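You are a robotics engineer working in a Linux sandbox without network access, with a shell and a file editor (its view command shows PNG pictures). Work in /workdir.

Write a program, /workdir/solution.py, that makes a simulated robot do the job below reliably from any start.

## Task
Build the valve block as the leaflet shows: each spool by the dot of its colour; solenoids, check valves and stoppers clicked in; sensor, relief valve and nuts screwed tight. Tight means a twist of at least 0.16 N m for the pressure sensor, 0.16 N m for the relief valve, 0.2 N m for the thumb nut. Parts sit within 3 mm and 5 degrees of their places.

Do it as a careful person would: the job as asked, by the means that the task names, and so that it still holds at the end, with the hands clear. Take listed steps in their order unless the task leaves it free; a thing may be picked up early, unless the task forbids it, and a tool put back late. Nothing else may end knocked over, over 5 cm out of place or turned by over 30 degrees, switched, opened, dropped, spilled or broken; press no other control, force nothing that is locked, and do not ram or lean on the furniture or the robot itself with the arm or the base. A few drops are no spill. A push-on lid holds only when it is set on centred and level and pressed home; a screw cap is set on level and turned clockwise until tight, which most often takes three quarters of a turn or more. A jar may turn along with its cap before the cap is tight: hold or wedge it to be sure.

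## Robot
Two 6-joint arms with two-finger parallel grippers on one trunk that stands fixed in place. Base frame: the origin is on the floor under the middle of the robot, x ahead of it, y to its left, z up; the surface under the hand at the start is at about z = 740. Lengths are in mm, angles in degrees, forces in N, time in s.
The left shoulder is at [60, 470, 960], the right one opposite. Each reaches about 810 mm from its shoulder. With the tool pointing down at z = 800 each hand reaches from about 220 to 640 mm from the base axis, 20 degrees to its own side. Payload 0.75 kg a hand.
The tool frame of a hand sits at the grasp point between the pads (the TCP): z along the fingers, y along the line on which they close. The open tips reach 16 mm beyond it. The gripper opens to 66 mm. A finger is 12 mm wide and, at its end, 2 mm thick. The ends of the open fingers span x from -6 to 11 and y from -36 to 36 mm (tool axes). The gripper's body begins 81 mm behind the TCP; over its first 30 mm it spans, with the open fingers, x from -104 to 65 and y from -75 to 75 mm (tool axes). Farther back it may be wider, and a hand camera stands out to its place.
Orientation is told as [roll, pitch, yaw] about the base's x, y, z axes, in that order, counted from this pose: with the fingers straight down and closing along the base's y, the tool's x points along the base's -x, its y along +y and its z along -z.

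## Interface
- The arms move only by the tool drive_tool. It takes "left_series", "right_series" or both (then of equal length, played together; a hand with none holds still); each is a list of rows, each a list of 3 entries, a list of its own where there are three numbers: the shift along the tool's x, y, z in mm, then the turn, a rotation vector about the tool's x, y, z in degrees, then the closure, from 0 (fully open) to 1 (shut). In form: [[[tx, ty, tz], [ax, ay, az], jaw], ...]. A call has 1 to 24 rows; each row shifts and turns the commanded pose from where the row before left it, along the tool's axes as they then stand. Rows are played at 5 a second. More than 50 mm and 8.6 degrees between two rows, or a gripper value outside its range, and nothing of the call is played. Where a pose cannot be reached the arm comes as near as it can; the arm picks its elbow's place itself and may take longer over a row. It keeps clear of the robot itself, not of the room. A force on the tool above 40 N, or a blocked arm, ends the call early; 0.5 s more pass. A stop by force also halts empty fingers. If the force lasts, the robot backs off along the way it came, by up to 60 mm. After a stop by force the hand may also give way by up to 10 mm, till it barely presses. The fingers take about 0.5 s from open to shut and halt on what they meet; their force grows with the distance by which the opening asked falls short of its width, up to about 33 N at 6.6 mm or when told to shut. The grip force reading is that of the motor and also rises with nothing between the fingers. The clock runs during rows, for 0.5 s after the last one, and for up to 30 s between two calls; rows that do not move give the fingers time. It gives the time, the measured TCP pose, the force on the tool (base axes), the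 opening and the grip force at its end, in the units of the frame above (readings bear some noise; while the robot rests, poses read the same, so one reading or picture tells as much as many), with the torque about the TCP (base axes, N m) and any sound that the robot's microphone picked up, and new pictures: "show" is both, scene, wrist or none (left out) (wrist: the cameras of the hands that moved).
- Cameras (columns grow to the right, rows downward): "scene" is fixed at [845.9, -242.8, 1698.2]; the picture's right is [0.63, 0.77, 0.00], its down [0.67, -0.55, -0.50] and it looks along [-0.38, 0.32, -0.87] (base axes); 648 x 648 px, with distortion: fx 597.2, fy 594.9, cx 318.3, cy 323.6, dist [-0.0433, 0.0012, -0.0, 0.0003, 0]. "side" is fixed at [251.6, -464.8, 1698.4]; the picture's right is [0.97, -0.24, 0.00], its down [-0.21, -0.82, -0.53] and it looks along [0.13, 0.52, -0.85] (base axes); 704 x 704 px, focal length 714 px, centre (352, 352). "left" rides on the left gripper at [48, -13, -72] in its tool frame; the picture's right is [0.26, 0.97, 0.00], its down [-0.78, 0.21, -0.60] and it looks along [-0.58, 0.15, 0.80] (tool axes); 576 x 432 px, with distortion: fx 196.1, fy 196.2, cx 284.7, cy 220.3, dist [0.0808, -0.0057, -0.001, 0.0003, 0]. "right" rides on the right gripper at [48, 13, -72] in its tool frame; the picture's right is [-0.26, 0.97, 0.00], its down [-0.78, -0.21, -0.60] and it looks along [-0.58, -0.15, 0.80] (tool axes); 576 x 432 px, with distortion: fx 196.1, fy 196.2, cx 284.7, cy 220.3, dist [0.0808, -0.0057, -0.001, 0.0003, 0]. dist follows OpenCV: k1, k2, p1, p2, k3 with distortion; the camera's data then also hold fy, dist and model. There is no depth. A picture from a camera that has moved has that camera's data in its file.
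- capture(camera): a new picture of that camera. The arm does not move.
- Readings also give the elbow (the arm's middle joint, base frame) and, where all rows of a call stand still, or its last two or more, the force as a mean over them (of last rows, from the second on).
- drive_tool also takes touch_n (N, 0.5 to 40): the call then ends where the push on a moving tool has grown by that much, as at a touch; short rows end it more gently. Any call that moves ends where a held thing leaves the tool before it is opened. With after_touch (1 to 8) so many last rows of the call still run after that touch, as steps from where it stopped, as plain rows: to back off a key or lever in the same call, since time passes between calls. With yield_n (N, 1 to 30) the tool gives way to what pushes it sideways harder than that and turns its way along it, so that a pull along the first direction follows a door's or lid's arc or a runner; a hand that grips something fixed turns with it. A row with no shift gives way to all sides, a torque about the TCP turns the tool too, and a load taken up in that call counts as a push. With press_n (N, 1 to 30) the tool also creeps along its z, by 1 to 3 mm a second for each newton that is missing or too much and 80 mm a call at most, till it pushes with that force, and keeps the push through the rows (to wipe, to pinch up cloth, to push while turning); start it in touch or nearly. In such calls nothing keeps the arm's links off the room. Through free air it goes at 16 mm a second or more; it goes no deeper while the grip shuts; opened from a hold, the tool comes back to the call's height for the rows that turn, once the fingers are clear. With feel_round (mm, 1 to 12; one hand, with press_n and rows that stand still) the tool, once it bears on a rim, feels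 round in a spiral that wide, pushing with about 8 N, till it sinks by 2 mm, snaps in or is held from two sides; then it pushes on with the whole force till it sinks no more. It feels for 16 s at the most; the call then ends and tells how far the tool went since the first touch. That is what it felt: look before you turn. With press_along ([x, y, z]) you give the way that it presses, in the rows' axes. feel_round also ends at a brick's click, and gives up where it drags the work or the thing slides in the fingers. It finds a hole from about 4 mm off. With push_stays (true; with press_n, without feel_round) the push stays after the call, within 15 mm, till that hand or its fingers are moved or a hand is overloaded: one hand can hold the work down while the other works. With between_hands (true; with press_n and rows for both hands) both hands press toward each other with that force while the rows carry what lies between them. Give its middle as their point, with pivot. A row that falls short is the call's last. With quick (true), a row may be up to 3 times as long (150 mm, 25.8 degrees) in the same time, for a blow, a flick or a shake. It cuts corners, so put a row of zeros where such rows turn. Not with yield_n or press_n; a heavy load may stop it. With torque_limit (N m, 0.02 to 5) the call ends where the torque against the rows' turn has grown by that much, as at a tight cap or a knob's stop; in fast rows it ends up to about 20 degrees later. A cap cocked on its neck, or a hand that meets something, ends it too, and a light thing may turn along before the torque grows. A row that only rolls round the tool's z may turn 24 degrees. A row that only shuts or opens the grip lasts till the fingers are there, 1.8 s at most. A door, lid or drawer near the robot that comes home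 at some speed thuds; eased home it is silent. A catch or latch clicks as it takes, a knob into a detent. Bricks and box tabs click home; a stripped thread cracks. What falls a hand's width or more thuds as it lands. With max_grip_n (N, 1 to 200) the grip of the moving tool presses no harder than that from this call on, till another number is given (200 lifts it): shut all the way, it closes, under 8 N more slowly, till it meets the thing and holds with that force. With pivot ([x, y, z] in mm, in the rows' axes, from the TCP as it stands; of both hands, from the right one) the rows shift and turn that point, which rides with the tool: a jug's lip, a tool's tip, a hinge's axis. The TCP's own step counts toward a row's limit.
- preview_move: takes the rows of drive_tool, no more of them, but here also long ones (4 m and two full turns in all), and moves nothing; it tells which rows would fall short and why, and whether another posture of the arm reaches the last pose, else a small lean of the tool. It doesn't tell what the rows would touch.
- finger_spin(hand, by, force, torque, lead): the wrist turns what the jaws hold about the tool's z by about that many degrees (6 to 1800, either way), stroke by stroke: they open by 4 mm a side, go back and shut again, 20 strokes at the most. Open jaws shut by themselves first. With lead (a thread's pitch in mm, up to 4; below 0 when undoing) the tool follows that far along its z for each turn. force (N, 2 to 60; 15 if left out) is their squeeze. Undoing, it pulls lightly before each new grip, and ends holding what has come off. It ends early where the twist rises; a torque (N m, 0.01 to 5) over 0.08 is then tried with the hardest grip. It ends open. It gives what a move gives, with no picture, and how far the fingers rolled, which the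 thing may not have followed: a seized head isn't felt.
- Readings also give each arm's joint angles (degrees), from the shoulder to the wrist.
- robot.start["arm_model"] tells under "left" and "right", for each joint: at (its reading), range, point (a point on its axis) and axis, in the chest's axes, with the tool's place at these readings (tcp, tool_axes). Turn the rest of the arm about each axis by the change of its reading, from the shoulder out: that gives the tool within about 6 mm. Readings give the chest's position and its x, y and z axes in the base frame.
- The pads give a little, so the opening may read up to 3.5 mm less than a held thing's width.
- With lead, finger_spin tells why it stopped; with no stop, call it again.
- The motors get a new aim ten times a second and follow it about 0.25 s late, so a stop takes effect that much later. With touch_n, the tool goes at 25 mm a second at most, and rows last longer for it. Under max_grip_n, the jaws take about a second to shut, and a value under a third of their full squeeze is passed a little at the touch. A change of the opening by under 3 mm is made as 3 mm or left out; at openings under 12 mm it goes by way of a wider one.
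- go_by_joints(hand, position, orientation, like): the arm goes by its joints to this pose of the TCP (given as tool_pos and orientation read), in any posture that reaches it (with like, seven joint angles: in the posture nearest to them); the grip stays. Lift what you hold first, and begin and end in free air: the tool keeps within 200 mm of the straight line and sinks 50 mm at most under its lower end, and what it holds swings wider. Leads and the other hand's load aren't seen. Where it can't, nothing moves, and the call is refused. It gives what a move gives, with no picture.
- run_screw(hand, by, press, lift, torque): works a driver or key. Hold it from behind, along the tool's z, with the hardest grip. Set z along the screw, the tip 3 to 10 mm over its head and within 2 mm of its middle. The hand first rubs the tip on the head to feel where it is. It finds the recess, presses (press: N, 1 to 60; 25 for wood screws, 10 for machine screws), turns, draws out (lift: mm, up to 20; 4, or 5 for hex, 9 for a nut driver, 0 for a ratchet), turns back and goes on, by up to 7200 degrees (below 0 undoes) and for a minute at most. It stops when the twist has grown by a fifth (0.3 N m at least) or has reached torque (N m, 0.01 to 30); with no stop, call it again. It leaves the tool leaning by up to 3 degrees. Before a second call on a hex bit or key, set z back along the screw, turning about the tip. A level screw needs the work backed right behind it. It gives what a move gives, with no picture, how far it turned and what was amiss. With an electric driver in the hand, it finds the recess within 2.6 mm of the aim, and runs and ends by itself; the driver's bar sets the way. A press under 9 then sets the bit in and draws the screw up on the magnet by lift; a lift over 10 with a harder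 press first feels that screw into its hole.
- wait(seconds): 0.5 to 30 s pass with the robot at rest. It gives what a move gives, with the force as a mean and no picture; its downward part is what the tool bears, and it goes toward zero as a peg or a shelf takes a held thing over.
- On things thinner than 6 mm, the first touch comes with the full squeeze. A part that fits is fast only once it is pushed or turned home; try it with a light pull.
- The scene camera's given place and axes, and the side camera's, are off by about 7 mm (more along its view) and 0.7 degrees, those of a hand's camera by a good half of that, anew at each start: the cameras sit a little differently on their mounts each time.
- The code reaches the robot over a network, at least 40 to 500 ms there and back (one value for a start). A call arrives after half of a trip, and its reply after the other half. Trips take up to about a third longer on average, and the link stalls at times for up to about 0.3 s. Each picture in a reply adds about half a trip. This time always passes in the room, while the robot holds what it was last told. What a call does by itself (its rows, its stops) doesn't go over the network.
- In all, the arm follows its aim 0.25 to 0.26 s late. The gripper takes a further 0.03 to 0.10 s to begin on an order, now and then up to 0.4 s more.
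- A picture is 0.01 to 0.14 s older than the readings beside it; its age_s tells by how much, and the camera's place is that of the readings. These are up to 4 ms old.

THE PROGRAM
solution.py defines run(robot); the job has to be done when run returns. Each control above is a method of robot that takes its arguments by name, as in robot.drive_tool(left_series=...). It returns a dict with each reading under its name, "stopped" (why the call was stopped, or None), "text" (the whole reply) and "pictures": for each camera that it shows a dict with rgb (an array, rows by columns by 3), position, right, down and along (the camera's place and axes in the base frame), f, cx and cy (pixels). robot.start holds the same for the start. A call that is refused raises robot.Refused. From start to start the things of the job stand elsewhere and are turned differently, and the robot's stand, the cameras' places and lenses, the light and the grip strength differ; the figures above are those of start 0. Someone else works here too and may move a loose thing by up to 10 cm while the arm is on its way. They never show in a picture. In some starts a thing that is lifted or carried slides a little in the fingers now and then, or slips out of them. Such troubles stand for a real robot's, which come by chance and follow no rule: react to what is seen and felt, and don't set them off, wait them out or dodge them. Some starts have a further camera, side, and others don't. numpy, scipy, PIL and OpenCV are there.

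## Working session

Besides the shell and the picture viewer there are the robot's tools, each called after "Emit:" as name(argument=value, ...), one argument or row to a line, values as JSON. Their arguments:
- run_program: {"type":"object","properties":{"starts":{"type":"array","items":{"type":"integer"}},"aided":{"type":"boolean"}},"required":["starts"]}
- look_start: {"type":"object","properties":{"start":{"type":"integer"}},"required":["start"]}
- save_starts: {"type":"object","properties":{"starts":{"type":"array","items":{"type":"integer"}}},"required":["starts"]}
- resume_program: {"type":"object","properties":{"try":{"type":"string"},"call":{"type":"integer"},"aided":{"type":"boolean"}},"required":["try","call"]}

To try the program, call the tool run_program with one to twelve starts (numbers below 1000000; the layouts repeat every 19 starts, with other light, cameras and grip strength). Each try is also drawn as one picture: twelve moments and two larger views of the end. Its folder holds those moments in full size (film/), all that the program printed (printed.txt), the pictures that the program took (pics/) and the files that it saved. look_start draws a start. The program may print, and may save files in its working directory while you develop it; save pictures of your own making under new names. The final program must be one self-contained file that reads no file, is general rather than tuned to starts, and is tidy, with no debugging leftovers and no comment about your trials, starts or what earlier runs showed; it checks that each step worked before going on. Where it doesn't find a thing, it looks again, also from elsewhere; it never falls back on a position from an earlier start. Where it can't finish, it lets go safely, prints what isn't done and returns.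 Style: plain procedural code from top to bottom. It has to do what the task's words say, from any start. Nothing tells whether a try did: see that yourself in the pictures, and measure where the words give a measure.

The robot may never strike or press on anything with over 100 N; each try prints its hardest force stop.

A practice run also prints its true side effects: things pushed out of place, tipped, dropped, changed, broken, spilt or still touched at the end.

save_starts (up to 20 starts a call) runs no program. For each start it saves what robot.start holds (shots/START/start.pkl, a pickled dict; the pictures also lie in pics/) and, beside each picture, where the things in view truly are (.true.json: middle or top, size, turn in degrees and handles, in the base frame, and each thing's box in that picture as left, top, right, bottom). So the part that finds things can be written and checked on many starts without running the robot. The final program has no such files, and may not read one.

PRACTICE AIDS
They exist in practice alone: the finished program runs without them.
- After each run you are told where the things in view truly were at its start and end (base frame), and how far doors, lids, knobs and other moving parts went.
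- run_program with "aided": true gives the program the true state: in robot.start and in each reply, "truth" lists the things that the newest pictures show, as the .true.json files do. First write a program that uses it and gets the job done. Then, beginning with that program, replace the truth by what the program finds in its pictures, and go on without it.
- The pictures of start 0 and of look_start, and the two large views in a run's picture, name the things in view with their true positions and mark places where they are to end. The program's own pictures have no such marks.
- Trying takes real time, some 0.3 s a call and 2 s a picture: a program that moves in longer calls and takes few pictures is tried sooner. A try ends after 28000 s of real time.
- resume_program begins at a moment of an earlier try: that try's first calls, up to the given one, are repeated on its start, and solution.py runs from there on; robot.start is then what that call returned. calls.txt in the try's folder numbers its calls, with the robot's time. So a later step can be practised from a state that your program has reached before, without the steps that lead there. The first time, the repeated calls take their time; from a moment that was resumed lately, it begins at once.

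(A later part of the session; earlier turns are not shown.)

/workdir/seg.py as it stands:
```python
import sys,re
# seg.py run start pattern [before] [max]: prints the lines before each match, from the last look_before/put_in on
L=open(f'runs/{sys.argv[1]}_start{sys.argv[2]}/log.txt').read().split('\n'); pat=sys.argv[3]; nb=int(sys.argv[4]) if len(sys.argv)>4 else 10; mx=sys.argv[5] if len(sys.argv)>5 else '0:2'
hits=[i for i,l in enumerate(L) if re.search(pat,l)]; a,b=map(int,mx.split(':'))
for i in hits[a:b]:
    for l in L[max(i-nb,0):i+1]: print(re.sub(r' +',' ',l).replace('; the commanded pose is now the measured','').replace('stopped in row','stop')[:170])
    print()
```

```bash
cd /workdir; python3 seg.py 021 2 "blue spool did not go in" 13 0:1; python3 seg.py 021 12 "red spool did not go in" 13 0:1; python3 seg.py 021 6 "nut did not go in" 14 0:1;  python3 seg.py 021 6 "relief valve did not go in" 14 0:1; python3 seg.py 021 13 "did not get down" 9 0:2
```

```text
[73|259] . r 3 -172.5,217.3,-4.9 m -0.5,-0.6,-0.4 F -1,-1,4 T0.07 w10.5 
[74|261] . r 7 -172.9,217.0,38.2 m -0.1,-0.5,-1.9 F 0,-0,-1 T0.00 w10.5 PIC e 0.7,0.8,-0.0 t1 y116
[74|261] put_in right <blue spool 464,-75,783 t0 y0> -0.7,0.7,0.0
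[75|264] . r 12 22.2,18.3,77.3 m 0.9,-3.4,-1.0 F 1,0,0 T-0.03 w10.5 PIC e 0.0,1.3,2.0 t1 y94
[76|267] . r 6 20.1,21.2,56.3 m -1.2,-0.4,-0.9 F -0,0,1 T0.00 w10.5 e 0.2,1.5,1.9 t0 y94
[77|269] . r 7 21.0,22.3,56.7 m -0.2,0.6,-0.5 F 1,-0,-0 T0.02 w10.5 e 0.2,1.4,2.5 t1 y94
[77|269] lead_in right blue spool 463.4,-75.5,848.7
[78|270] . r 4 21.0,23.6,47.1 m -0.3,1.9,0.9 F 0,1,0 T-0.01 w10.5 e 0.2,1.0,2.1 t0 y94
[79|272] . r 3 22.0,24.7,40.1 m 0.7,3.1,7.0 F -2,-2,7 T-0.01 w10.5 e 0.1,0.7,2.1 t0 y95
[80|273] . r 3 25.2,27.3,39.2 m 3.9,5.7,13.1 F -3,-3,18 T-0.02 w10.5 e -1.7,-1.3,4.0 t7 y97
[81|274] . r 3 26.1,27.8,38.7 m 4.8,6.1,13.6 F -0,-1,20 T0.01 w10.5 e -2.7,-1.7,4.4 t9 y98
[81|274] = lead_in False 
[82|277] . r 7 26.6,28.2,77.4 m 0.6,0.4,-0.8 F 1,0,-1 T0.01 w10.5 e -2.3,-1.1,3.7 t9 y99
[82|277] TROUBLE the blue spool did not go in

[38|178] . l 7 -152.1,196.4,37.8 m 0.3,0.2,-0.1 F -0,0,-2 T0.01 w10.5 PIC e 0.3,-0.2,1.2 t1 y126
[38|178] put_in left <red spool 464,76,785 t0 y0> 0.7,0.7,0.0
[39|181] . l 11 23.0,-26.5,76.5 m -1.7,-1.7,-0.5 F -2,3,-1 T-0.01 w10.5 PIC e 0.7,-0.3,0.5 t1 y119
[40|184] . l 6 23.1,-23.9,54.4 m -1.5,1.0,-1.6 F -2,2,0 T-0.06 w10.5 e 0.5,-0.1,0.6 t1 y119
[41|186] . l 7 24.9,-26.7,56.6 m 0.3,-1.8,0.6 F 1,-0,0 T-0.03 w10.5 e -0.1,-0.1,0.4 t1 y119
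[42|188] . l 7 25.3,-25.5,57.3 m 0.7,-0.7,1.3 F -0,0,-0 T-0.04 w10.5 e 0.3,-0.3,0.7 t1 y119
[42|188] lead_in left red spool 466.2,73.6,848.6
[43|190] . l 5 25.2,-25.7,46.5 m 0.6,-0.8,1.5 F 1,-0,0 T0.03 w10.5 e 0.3,-0.1,0.6 t1 y119
[44|192] . l 3 25.8,-25.9,40.0 m 1.1,-1.0,7.6 F -0,1,11 T0.00 w10.5 e -0.3,-0.9,1.0 t1 y119
[45|193] . l 3 26.4,-26.5,39.9 m 1.8,-1.7,13.8 F -3,3,17 T0.02 w10.5 e -0.2,-0.0,1.2 t1 y120
[46|195] . l 3 27.4,-27.6,38.3 m 2.8,-2.8,12.4 F -0,1,19 T0.00 w10.9 e -1.3,0.2,2.8 t3 y120
[46|195] = lead_in False 
[47|197] . l 7 28.0,-27.4,76.5 m 0.4,0.0,-0.5 F -0,-0,-2 T-0.02 w10.5 e -0.9,0.9,3.6 t2 y120
[47|197] TROUBLE the red spool did not go in

[273|666] . r 18 14.5,97.5,110.8 m -6.8,5.4,-3.0 F -2,-2,0 T0.03 w24.8 PIC e -0.2,-0.3,-1.0 t0 y-12
[274|668] . r 6 29.1,88.3,88.7 m 7.9,-3.7,-4.2 F 1,-1,4 T0.00 w24.8 e -1.0,0.7,-0.8 t1 y-13
[275|670] . r 7 12.2,95.5,95.5 m -9.0,3.4,2.7 F 1,1,0 T0.03 w24.8 e -0.8,0.6,-1.7 t0 y-11
[276|672] . r 7 17.8,93.2,89.9 m -3.5,1.2,-3.0 F -2,-0,0 T0.01 w24.8 e -0.3,1.0,-1.0 t1 y-12
[276|672] lead_in right nut 468.7,186.2,822.8
[277|673] . r 3 18.2,95.6,88.1 m -3.1,3.5,6.3 F 0,1,6 T-0.02 w24.8 e -0.8,0.4,-0.3 t1 y-12
[278|674] . r 3 18.6,95.9,88.2 m -2.6,3.8,6.3 F -4,-5,12 T-0.08 w24.8 e -0.3,0.1,-1.4 t1 y-12
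[278|674] feel_for_hole right 468.7,186.2,822.8 10
[279|675] . r 1 18.9,95.3,89.2 m 0.3,-0.6,1.0 F 0,-0,1 T0.03 w24.8 e -0.7,0.7,-1.4 t1 y-12
[280|695] . r 3 20.8,99.9,88.2 m 2.2,4.0,-0.0 F 1,3,9 T0.00 w24.8 SHORT e 0.2,0.2,-0.7 t0 y-11
[281|696] . r 0 21.1,99.8,91.9 m 2.4,3.9,3.7 F -4,-4,0 T-0.01 w24.8 e -0.0,0.4,-1.4 t1 y-11
[281|696] = feel_for_hole 468.5,194.0,822.8 
[281|696] = lead_in False 
[282|698] . r 6 21.3,98.8,110.5 m 0.3,-1.0,-3.4 F 0,-0,-3 T0.00 w24.8 e -0.3,0.5,-0.9 t1 y-11
[282|698] TROUBLE the nut did not go in

[429|1060] put_in right <relief valve 418,5,806 t0 y0> -0.3,-1.0,0.0
[430|1066] . r 23 -39.7,-85.1,74.7 m -4.2,2.8,-1.5 F -1,-4,0 T0.04 w25.6 PIC nt
[431|1068] . r 6 -35.6,-87.5,53.0 m -0.2,0.5,-2.2 F 0,1,0 T-0.03 w25.6 nt
[432|1070] . r 7 -35.4,-87.5,56.3 m -0.0,0.4,1.1 F 1,1,1 T-0.02 w25.6 nt
[432|1070] lead_in right relief valve 412.0,6.2,847.2
[433|1071] . r 5 -35.4,-88.0,48.6 m 0.0,-0.0,4.4 F -2,-3,4 T0.03 w25.6 nt
[434|1072] . r 3 -35.8,-87.9,48.0 m -0.3,0.1,3.8 F -4,-4,10 T-0.02 w25.6 nt
[434|1072] feel_for_hole right 412.0,6.2,847.2 10
[435|1073] . r 1 -35.7,-87.9,48.4 m 0.1,0.0,0.4 F -1,-1,-0 T0.03 w25.6 nt
[436|1091] . r 3 -34.3,-87.8,48.2 m 1.5,0.1,0.1 F -3,-2,11 T-0.20 w25.6 nt
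[437|1092] . r 0 -34.2,-87.8,48.1 m 1.6,0.1,0.1 F 0,1,1 T0.02 w25.6 nt
[437|1092] = feel_for_hole 413.3,6.4,847.2 
[437|1092] = lead_in False 
[438|1094] . r 6 -34.7,-88.6,75.3 m -0.3,-0.4,-0.9 F 2,2,-2 T-0.02 w25.6 nt
[438|1094] TROUBLE the relief valve did not go in

[133|365] measure <solenoid 335,50,755 t90 y-41 sh0.47 sn1.20> 2 e 1.5,-1.5,-1.3 t90 y-40
[133|365] measure <solenoid 335,50,755 t90 y-41 sh0.48 sn1.20> 2 e 1.4,-1.4,-1.3 t90 y-40
[133|365] = look_before True 
[133|365] take_up <right solenoid 335,50,755 b60 cost 3/7 -> seat 465,-222,819>
[134|367] . r 6 -105.6,242.9,-18.9 m 0.7,-0.5,0.1 F -3,-3,1 T0.04 w37.0 
[135|369] . r 5 -103.3,245.6,-31.2 m 1.2,-0.1,4.5 F -2,-8,6 T0.03 w37.4 
[136|370] . r 1 -103.2,245.6,-31.6 m 1.3,-0.1,6.7 F -5,-12,10 T0.00 w37.8 
[137|370] . r 1 -103.1,246.0,-31.5 m 1.4,0.2,9.3 F -6,-12,13 T0.03 w38.2 
[138|372] . r 6 -106.0,239.6,11.7 m 1.9,-0.2,-1.1 F 3,3,-2 T-0.01 w37.0 
[138|372] TROUBLE the fingers did not get down beside the solenoid

[141|382] review [2] 334.9,50.0,754.7
[141|382] measure <solenoid 335,50,754 t90 y-40 sh0.57 sn1.26> 2 e 0.8,-1.8,-0.8 t90 y-40
[141|382] = look_before True 
[141|382] take_up <right solenoid 335,50,754 b-60 cost 4/8 -> seat 465,-178,819>
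[142|384] . r 6 -100.5,240.8,-22.1 m 0.1,0.3,0.8 F -2,-4,2 T0.03 w37.0 
[143|385] . r 5 -99.5,243.1,-34.4 m -0.7,0.3,5.3 F -5,-8,7 T0.03 w37.6 
[144|386] . r 1 -99.1,243.0,-34.8 m -0.4,0.2,7.3 F -6,-12,12 T0.05 w38.2 
[145|387] . r 1 -98.6,243.2,-34.6 m 0.1,0.4,10.0 F -7,-14,14 T0.07 w38.4 
[146|389] . r 6 -103.2,236.4,9.5 m 0.4,-0.6,-0.2 F 2,3,-1 T0.02 w37.0 
[146|389] TROUBLE the fingers did not get down beside the solenoid
```

```bash
cd /workdir && ls && wc -l src/* && cat src/00_head.py src/10_geometry.py src/15_world.py
```

```text
V.pkl
V2.pkl
V3.pkl
build.py
ck
cl.py
colours.pkl
dev
e_1.py
e_2.py
e_3.py
ed.py
lagrows.pkl
log.txt
ls_truth.py
mk.py
mont.py
o1.txt
o2.txt
parts0.pkl
pics
runs
seg.py
shots
solution.py
src
st.py
start0
t1.py
t10.py
t11.py
t12.py
t13.py
t14.py
t15.py
t16.py
t17.py
t18.py
t19.py
t2.py
t20.py
t21.py
t22.py
t23.py
t24.py
t25.py
t26.py
t27.py
t28.py
t3.py
t30.py
t31.py
t32.py
t33.py
t34.py
t35.py
t36.py
t4.py
t5.py
t6.py
t7.py
t8.py
t9.py
v
   107 src/00_head.py
   151 src/10_geometry.py
   138 src/15_world.py
   191 src/20_motion.py
   250 src/30_fixtures.py
   117 src/35_bench.py
   401 src/40_parts.py
   231 src/50_plan.py
   288 src/55_looking.py
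   245 src/60_handling.py
   114 src/70_main.py
  2233 total
"""Builds the valve block."""
import cv2
import numpy as np
from scipy import ndimage
from scipy.spatial.transform import Rotation

cv2.setNumThreads(1)

# ---------------------------------------------------------------- the robot

UP = np.array([0.0, 0.0, 1.0])
SIDE = {"left": 1, "right": -1}
UPPER_ARM = np.array([59.55, 0.0, 300.0])
FOREARM = 300.0
HAND_LENGTH = 200.0
FLANGE = np.array([[0.0, 0, 1], [0, 1, 0], [-1, 0, 0]])
TOOL_DOWN = np.diag([-1.0, 1, -1])
JOINT_LOW = np.array([-100.0, -70, 16, -125, 8, -168])
JOINT_HIGH = np.array([100.0, 69.3, 165, 125, 122, 168])
# Degrees by which each joint sags for each metre of lever of the elbow, the wrist and the hand, and by which friction holds it back.
SAG = np.array([[0, 0, 0], [0.97, 2.01, 1.0], [0, 2.09, 0.15], [0, 0, 2.5], [0, 0, 1.75], [0, 0, 0]])
FRICTION = np.array([0.32, 0.15, 0.41, 0.18, 0.15, 0.29])
SAG_FRICTION = np.array([0, 0.48, 0, 0, 0, 0])
COMPLIANCE = np.array([0.29, 0.27, 0.29, 0.57, 0.57, 2.5])  # degrees per N m
STAND_FRONT, STAND_TOP, SHOULDER_RADIUS = 180.0, 850.0, 122.0
GRIP_POINT = np.array([3.0, 0.0, 9.0])
FULL_OPENING = 66.0
MOUNT_PLACE = {"left": np.array([48.4, -12.9, -71.8]), "right": np.array([48.4, 12.9, -72.2])}
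MOUNT_AXES = {hand: np.array([[0.2562 * s, -0.7759, -0.5766], [0.9666, 0.2053 * s, 0.1532 * s], [0.0, -0.5965, 0.8026]])
              for hand, s in SIDE.items()}
# A finger's cross sections along the tool's z: z, least x, greatest x, thickness.
FINGER = np.array([[-75, -30, 28, 28], [-50, -28, 28, 26], [-25, -17.5, 20.5, 20], [0, -7, 13, 9], [16, -1, 8.5, 2]], float)
# Boxes of the gripper's body in the tool frame; the second is the camera of the right hand.
BODY = (((-24, -75, -111), (24, 75, -81)), ((36, -4, -111), (65, 30, -81)), ((-104, -20, -142), (-30, 20, -95)),
        ((-36, -36, -235), (36, 36, -111)))

# ---------------------------------------------------------------- the fixtures

TABLE_Z = 740.0
BORE_X, DOT_X, PORT_X = 22.0, 2.0, -28.0
BORE_Y = (66.0, 22.0, -22.0, -66.0)
STUD_Y = (96.0, -96.0)
# Round marks on the top face of each fixture: x, y and radius, from the middle of that face.
FIXTURES = {
    "block": {"top": 57.0, "half": (48.0, 110.0), "marks": np.array(
        [(DOT_X, y, 4.9) for y in BORE_Y] + [(BORE_X, y, 11.95) for y in BORE_Y]
        + [(PORT_X, y, r) for y, r in ((90, 9.6), (54, 6.1), (18, 8.75), (-18, 8.75), (-54, 6.1), (-90, 7.45))])},
    "long tray": {"top": 17.0, "likely": (45, -280, 0), "half": (58.0, 120.0), "marks": np.array(
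        [(-32, y, r) for y, r in ((100, 9.5), (50, 6.1), (0, 6.4), (-50, 8.4), (-100, 8.3))] + [(30, 90, 9.4)], float)},
    "short tray": {"top": 17.0, "likely": (45, 275, 0), "half": (58.0, 110.0), "marks": np.array(
        [(-30, y, 8.35) for y in (87, 29, -29, -87)] + [(30, y, 11.6) for y in (87, 29, -29, -87)], float)},
}
PLATE_HALF, PLATE_TOP = (65.0, 150.0), 12.0
STUD_SHOULDER, STUD_HEIGHT = 39.5, 62.0
LEAFLET_HALF, LEAFLET_LEAN, LEAFLET_HEIGHT, LEAFLET_DEPTH = 211.0, 152.0, 264.0, 190.0

# ---------------------------------------------------------------- the parts

# Colours after white balance: middle and spread of log(R/G) and of log(B/G), range of the log brightness.
MAT_RGB = np.array([88.0, 112.0, 104.0])
COLOURS = {
    "mat": (-0.22, 0.045, -0.07, 0.035, 3.9, 5.2), "tray": (0.02, 0.04, -0.07, 0.045, 3.9, 5.6),
    "steel": (-0.04, 0.07, -0.01, 0.04, 4.1, 5.7), "black": (-0.01, 0.06, 0.0, 0.045, 2.5, 4.4),
    "blue": (-0.42, 0.14, 0.6, 0.16, 4.2, 5.6), "red": (0.9, 0.25, 0.04, 0.08, 4.6, 5.5),
    "plum": (0.8, 0.25, 0.04, 0.08, 4.25, 5.2), "orange": (0.55, 0.09, -0.6, 0.17, 4.7, 5.6),
    "brass": (0.11, 0.11, -0.6, 0.25, 4.25, 5.6), "yellow": (0.14, 0.07, -1.0, 0.3, 4.5, 5.6),
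    "hole": (0.6, 0.5, -0.3, 0.35, 2.5, 4.1),
}
CLASSES = tuple(COLOURS)
# Each part is a stack of cylinders from its lower end up: (height of the cylinder's top, radius, colour).
# The holes are the radii of the openings in its lower and upper end.
SPOOL = ((9, 8, "steel"), (16, 4.5, "steel"), (26, 8, "steel"), (34, 4.5, "steel"))
SHAPES = {
    "red spool": {"stack": SPOOL + ((48, 6.5, "red"),), "holes": (0, 0)},
    "blue spool": {"stack": SPOOL + ((48, 6.5, "blue"),), "holes": (0, 0)},
    "solenoid": {"stack": ((7, 11.5, "brass"), (12, 14, "brass"), (49, 14, "black"), (64, 8, "orange")), "holes": (7, 0)},
    "strap": {"stack": ((216, 15, "blue"),), "holes": (0, 0)},
    "nut": {"stack": ((9, 8.5, "brass"), (12, 11, "brass"), (26, 13, "brass")), "holes": (4.5, 4.5)},
    "strainer": {"stack": ((2.5, 8, "brass"), (21, 7.5, "steel"), (25, 9, "yellow"), (47, 4.5, "yellow")), "holes": (0, 0)},
    "sensor": {"stack": ((8, 8, "steel"), (17, 12.5, "steel"), (26, 11.5, "steel"), (47, 12, "black"), (54, 6.5, "black")),
               "holes": (5, 0)},
    "relief valve": {"stack": ((20, 6, "steel"), (29, 10, "brass"), (41, 7, "brass"), (58, 13.5, "blue")), "holes": (0, 0)},
    "check valve": {"stack": ((18, 5.7, "steel"), (30, 8.5, "brass")), "holes": (0, 0)},
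    "stopper": {"stack": ((8, 8.3, "plum"), (10, 10.5, "plum"), (21.5, 7.2, "plum")), "holes": (0, 5.3)},
}
STRAP_THICKNESS = 8.0
STRAP_HOLES = [(y, 8.8) for y in BORE_Y] + [(y, 4.7) for y in STUD_Y]
COUNTS = {"red spool": 2, "blue spool": 2, "solenoid": 4, "strap": 1, "nut": 2, "strainer": 1, "sensor": 1,
          "relief valve": 1, "check valve": 2, "stopper": 2}
# Where a part is gripped: its depth along the tool's z, then the heights over its lower end, the usual one first.
GRIPS = {"red spool": (9.5, 41.5, 21, 6), "blue spool": (9.5, 41.5, 21, 6), "solenoid": (5, 38, 20, 58), "strap": (9, 108, 84, 132, 46, 170),
         "nut": (7, 20, 15), "strainer": (9, 40, 14), "sensor": (6, 39, 18), "relief valve": (6, 50, 25, 10),
         "check valve": (9.5, 26, 20, 8), "stopper": (9.5, 18, 10, 5)}
# How a part goes in, by the height of its lower end over the block's top:
# where it meets its hole, where it is let go, and where it ends.
FITS = {"red spool": (0, -28, -37), "blue spool": (0, -28, -37), "solenoid": (11, -9, -9), "strap": (62, 41, 40),
        "nut": (62, 57, 47.5), "strainer": (0, -24, -36.5), "sensor": (10, -3, -8), "relief valve": (0, -15.5, -20),
        "check valve": (0, -18, -18), "stopper": (0, -10, -10)}
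CLICKING = ("solenoid", "check valve", "stopper")
# The degrees by which a threaded part is turned, and the height at which its thread takes.
THREADS = {"nut": (2130, 55), "sensor": (1080, -3.5), "relief valve": (1060, -15.5)}
TIGHTENING_TORQUE = 0.27

ARM = {}
STATE = {}


# ---------------------------------------------------------------- geometry

def unit(v):
    v = np.asarray(v, float)
    return v / np.maximum(np.linalg.norm(v, axis=-1, keepdims=True), 1e-12)


def about(axis, degrees):
    """Rotation matrices about the coordinate axis 0, 1 or 2."""
    a = np.radians(np.asarray(degrees, float))
    i, j = (axis + 1) % 3, (axis + 2) % 3
    m = np.zeros(a.shape + (3, 3))
    m[..., axis, axis] = 1
    m[..., i, i] = m[..., j, j] = np.cos(a)
    m[..., j, i] = np.sin(a)
    m[..., i, j] = -np.sin(a)
    return m


def turn(vector):
    """Rotation matrices of rotation vectors in degrees."""
    return Rotation.from_rotvec(np.array(vector, float), degrees=True).as_matrix()


def turn_vector(matrix):
    return Rotation.from_matrix(matrix).as_rotvec(degrees=True)


def back(matrix):
    return np.swapaxes(matrix, -1, -2)


def apply(matrix, vector):
    return (matrix @ np.asarray(vector, float)[..., None])[..., 0]


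def cross(a, b):
    return a[..., [1, 2, 0]] * b[..., [2, 0, 1]] - a[..., [2, 0, 1]] * b[..., [1, 2, 0]]


def square_to(axis):
    """Two unit vectors square to an axis and to each other."""
    u = unit(cross(axis, UP if abs(axis[2]) < 0.9 else np.array([1.0, 0, 0])))
    return u, cross(axis, u)


def angle_between(a, b):
    return np.degrees(np.arccos(np.clip(np.sum(unit(a) * unit(b), -1), -1, 1)))


def tool_axes(yaw, pitch=0.0):
    return about(2, yaw) @ about(1, pitch) @ TOOL_DOWN


# ---------------------------------------------------------------- arm kinematics

def arm_points(hand, q):
    """Elbow, wrist, TCP and tool axes at the joint angles q (any number of postures)."""
    q = np.asarray(q, float)
    s = -SIDE[hand]
    m = about(2, s * q[..., 0]) @ about(1, q[..., 1])
    elbow = STATE["shoulder"][hand] + m @ UPPER_ARM
    m = m @ about(1, q[..., 2] - 90)
    wrist = elbow + m[..., 0] * FOREARM
    m = m @ about(0, s * q[..., 3]) @ about(1, q[..., 4]) @ about(0, s * q[..., 5])
    return elbow, wrist, wrist + m[..., 0] * HAND_LENGTH, m @ FLANGE


def tool_pose(hand, q):
    return arm_points(hand, q)[2:]


def posture(hand, p, axes):
    """Joint angles that give a tool pose, NaN where it lies out of reach."""
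    s = -SIDE[hand]
    w = p - HAND_LENGTH * axes[..., 2] - STATE["shoulder"][hand]
    swing = np.degrees(np.arctan2(w[..., 1], w[..., 0]))
    out, up = np.hypot(w[..., 0], w[..., 1]), w[..., 2]
    far, upper = np.hypot(out, up), np.linalg.norm(UPPER_ARM)
    cosine = (upper ** 2 + far ** 2 - FOREARM ** 2) / (2 * upper * far)
    lean = np.arctan2(out, up) - np.arccos(np.where(np.abs(cosine) <= 1, cosine, np.nan))
    droop = np.degrees(np.arctan2(upper * np.cos(lean) - up, out - upper * np.sin(lean)))
    shoulder = np.degrees(lean - np.arctan2(UPPER_ARM[0], UPPER_ARM[2]))
    m = back(about(2, swing) @ about(1, droop)) @ axes @ FLANGE.T
    return np.stack([s * swing, shoulder, droop - shoulder + 90,
                     s * np.degrees(np.arctan2(m[..., 1, 0], -m[..., 2, 0])),
                     np.degrees(np.arccos(np.clip(m[..., 0, 0], -1, 1))),
                     s * np.degrees(np.arctan2(m[..., 0, 1], m[..., 0, 2]))], -1)


def slack(hand, q):
    """Degrees left to the nearest limit of the usable joint range; negative outside of it."""
    read = q - ARM[hand]["error"][:6]
    room = np.minimum(np.minimum(read, q) - JOINT_LOW, JOINT_HIGH - read).min(-1)
    return np.where(np.isnan(room), -999.0, room)


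def camera_pose(hand, read, error):
    """Where a hand's camera truly is, given joint readings and the arm's error terms."""
    p, axes = tool_pose(hand, read + error[..., :6])
    return (p + apply(axes, MOUNT_PLACE[hand] + error[..., 6:9]),
            axes @ turn(error[..., 9:12]) @ MOUNT_AXES[hand])


# ---------------------------------------------------------------- cameras

def pixels(view, c):
    """Pixel of points given in the camera's own axes."""
    depth = np.maximum(np.maximum(c[..., 2], 1e-3), 0.33 * (np.abs(c[..., 0]) + np.abs(c[..., 1])))
    x, y = c[..., 0] / depth, c[..., 1] / depth
    r = x * x + y * y
    k1, k2, p1, p2 = view["dist"][:4].tolist()
    gain = 1 + (k1 + k2 * r) * r + 2 * (p1 * y + p2 * x)
    return np.stack([x * gain + p2 * r, y * gain + p1 * r], -1) * view["f"] + view["centre"]


def project(view, points):
    return pixels(view, (points - view["p"]) @ view["axes"])


def rays(view, uv):
    """Unit directions in the base frame of the lines of sight through pixels."""
    wanted = (np.asarray(uv, float) - view["centre"]) / view["f"]
    c = np.concatenate([wanted, np.ones(wanted.shape[:-1] + (1,))], -1)
    for _ in range(7):
        miss = (pixels(view, c) - view["centre"]) / view["f"] - wanted
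        c[..., :2] -= miss / (1 + 2 * view["dist"][0] * (c[..., :2] ** 2).sum(-1, keepdims=True))
    return unit(c) @ view["axes"].T


def on_level(view, uv, z):
    """Where the lines of sight through pixels meet the height z."""
    d = rays(view, uv)
    return view["p"] + d * ((z - view["p"][2]) / np.minimum(d[..., 2], -1e-3))[..., None]


def sample(image, uv, border=0):
    """Interpolated values of an image at any array of pixels."""
    count = uv.size // 2
    grid = np.zeros((count // 1024 + 1, 1024, 2), np.float32)
    grid.reshape(-1, 2)[:count] = uv.reshape(-1, 2)
    values = cv2.remap(image, grid, None, cv2.INTER_LINEAR, borderValue=(border,) * 4)
    return values.reshape((-1,) + image.shape[2:])[:count].reshape(uv.shape[:-1] + image.shape[2:])


def in_picture(view, uv, margin=0):
    height, width = view["rgb"].shape[:2]
    return ((uv[..., 0] >= margin) & (uv[..., 0] <= width - 1 - margin)
            & (uv[..., 1] >= margin) & (uv[..., 1] <= height - 1 - margin))


# ---------------------------------------------------------------- what is in the way

CELL = 2.0
CORNER = np.array([60.0, -1000.0])
CELLS = (460, 1000)
MARGINS = (0.0, 1.5, 3.0, 5.0, 8.0, 12.0, 18.0)


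def on_fixture(name, points):
    """Base-frame places of points given from the middle of a fixture's top face."""
    pose = STATE["fixture"][name]
    return pose[:3] + np.asarray(points, float) @ about(2, pose[3]).T


def ring(count):
    a = np.arange(count) * 2 * np.pi / count
    return np.stack([np.cos(a), np.sin(a), 0 * a], 1)


def fixed_boxes():
    """The fixtures as boxes on the table: pose of the top face's middle, half sizes, colour."""
    block = STATE["fixture"]["block"]
    boxes = [(np.array([block[0], block[1], TABLE_Z + PLATE_TOP, block[3]]), PLATE_HALF, "black")]
    boxes += [(pose, FIXTURES[name]["half"], "steel" if name == "block" else "tray") for name, pose in STATE["fixture"].items()]
    for y in STUD_Y:
        for height, radius in ((STUD_SHOULDER, 6.5), (STUD_HEIGHT, 3.7)):
            boxes.append((np.append(on_fixture("block", [BORE_X, y, height]), block[3]), (radius, radius), "steel"))
    if "rest" in STATE:
        rest = STATE["rest"]
        boxes.append((rest + [0, 0, -9, 0], (21.0, 66.0), "tray"))
        for y in (43, -43):
            boxes.append((rest + np.append(about(2, rest[3]) @ [0, y, 0], 0), (21.0, 5.0), "tray"))
    return boxes


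def patch(centre, reach):
    """The cells of the height map round a place, as slices, with their middles."""
    low = np.clip(((centre[:2] - reach - CORNER) / CELL).astype(int), 0, CELLS)
    high = np.clip(((centre[:2] + reach - CORNER) / CELL).astype(int) + 2, 0, CELLS)
    cells = np.stack(np.meshgrid(np.arange(low[0], high[0]), np.arange(low[1], high[1]), indexing="ij"), -1)
    return (slice(low[0], high[0]), slice(low[1], high[1])), CORNER + cells * CELL


def height_map():
    heights = np.full(CELLS, TABLE_Z, np.float32)
    for pose, half, _ in fixed_boxes():
        cells, xy = patch(pose, np.hypot(*half))
        inside = (np.abs((xy - pose[:2]) @ about(2, pose[3])[:2, :2]) <= half).all(-1)
        heights[cells] = np.maximum(heights[cells], np.where(inside, pose[2], 0))
    heights[:int((STAND_FRONT - CORNER[0]) / CELL)] = STAND_TOP
    for shoulder in STATE["shoulder"].values():
        cells, xy = patch(shoulder, SHOULDER_RADIUS)
        heights[cells] = np.where(np.linalg.norm(xy - shoulder[:2], axis=-1) < SHOULDER_RADIUS, shoulder[2] + 40, heights[cells])
    leaflet = STATE.get("leaflet")
    if leaflet is None:
        behind = CORNER[0] + np.arange(CELLS[0]) * CELL - STATE["fixture"]["block"][0] - 140
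        return np.maximum(heights, TABLE_Z + np.clip(behind * LEAFLET_HEIGHT / LEAFLET_LEAN, 0, LEAFLET_HEIGHT)[:, None])
    cells, xy = patch(leaflet, 320)
    local = (xy - leaflet[:2]) @ about(2, leaflet[2])[:2, :2]
    inside = (np.abs(local[..., 1]) < LEAFLET_HALF + 6) & (local[..., 0] < LEAFLET_DEPTH + 6)
    slope = np.clip((local[..., 0] + 6) * LEAFLET_HEIGHT / LEAFLET_LEAN, 0, LEAFLET_HEIGHT)
    heights[cells] = np.maximum(heights[cells], TABLE_Z + slope * inside)
    return heights


def obstacles(without=None, further=()):
    """The grown height maps of the fixtures, of all parts but one, and of some further ones."""
    heights = STATE["heights"].copy()
    for part in STATE["loose"] + STATE["fitted"] + list(further):
        if part is not without:
            cells, xy = patch(part["p"], half_length(part["kind"]) + 12)
            above = np.concatenate([xy, np.full(xy.shape[:2] + (1,), 1000.0)], -1)
            heights[cells] = np.maximum(heights[cells], 1000 - cast(part, above, -UP + 0 * above)[0])
    return grown(heights)


def height_at(heights, points):
    """The values of a map at the cells under some points."""
    row, column = (((points[..., k] - CORNER[k]) / CELL + 0.5).astype(np.int32) for k in (0, 1))
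    return heights.reshape((-1,) + heights.shape[2:]).take(row * CELLS[1] + column, 0, mode="clip")


def in_sight(heights, points, eye):
    """Tells for each point whether the line to an eye passes over everything in a height map."""
    way = unit(eye - points)
    line = points[..., None, :] + way[..., None, :] * np.geomspace(8, 400, 24)[:, None]
    return ((line[..., 2] > height_at(heights, line)) | (line[..., 2] > eye[..., 2:])).all(-1)


def grown(heights):
    """The height map grown by each of the margins."""
    maps = []
    for margin in MARGINS:
        cells = int(round(margin / CELL + 0.1))
        disc = cv2.getStructuringElement(cv2.MORPH_ELLIPSE, (2 * cells + 1,) * 2)
        maps.append(cv2.dilate(heights.astype(np.float32), disc) + np.float32(0.5 * margin))
    return np.stack(maps, -1)


def clearance(maps, points):
    """The margin that each set of points keeps from everything in the maps; negative in a collision."""
    clear = (points[..., 2, None] > height_at(maps, points)).all(-2).sum(-1)
    return np.array((-1.0,) + MARGINS)[clear]


def finger_points(opening):
    """Points on both fingers in the tool frame."""
    points = []
    for z in (16, 12, 8, 4, 0, -6, -12, -18, -25, -33, -42, -52, -63, -75):
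        low, high, thick = (np.interp(z, FINGER[:, 0], FINGER[:, k]) for k in (1, 2, 3))
        middle = (low + high) / 2
        outer = [(middle + (x - middle) * 0.8, thick) for x in (low, middle, high)]
        points += [(x, opening / 2 + y, z) for x, y in [(low, 0), (high, 0)] + outer]
    return np.array([np.array(points) * [1, side, 1] for side in (1, -1)])


def body_points(hand):
    if "body" not in ARM[hand]:
        points = []
        for low, high in BODY:
            axes = [np.linspace(a, b, int((b - a) / 19) + 2) for a, b in zip(low, high)]
            grid = np.stack(np.meshgrid(*axes), -1).reshape(-1, 3)
            points.append(grid[((grid == low) | (grid == high)).any(1)])
        ARM[hand]["body"] = np.concatenate(points) * [1, -SIDE[hand], 1]
    return ARM[hand]["body"]


def arm_clearance(hand, maps, q, extra):
    """Clearance of the gripper's body, the forearm and further points in the tool frame, at many postures."""
    tool, rooms = np.concatenate([body_points(hand), extra.reshape(-1, 3)]).astype(np.float32), []
    for some in np.array_split(q, len(q) // 200 + 1):
        elbow, wrist, p, axes = (a.astype(np.float32) for a in arm_points(hand, some))
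        forearm = wrist[:, None] + (elbow - wrist)[:, None] * np.linspace(0, 1, 9, dtype=np.float32)[:, None]
        forearm = (forearm[:, :, None] + (ring(4) * 30 - UP * 35).astype(np.float32)).reshape(len(some), 36, 3)
        rooms.append(clearance(maps, np.concatenate([p[:, None] + tool @ back(axes), forearm], 1)))
    return np.concatenate(rooms)
```

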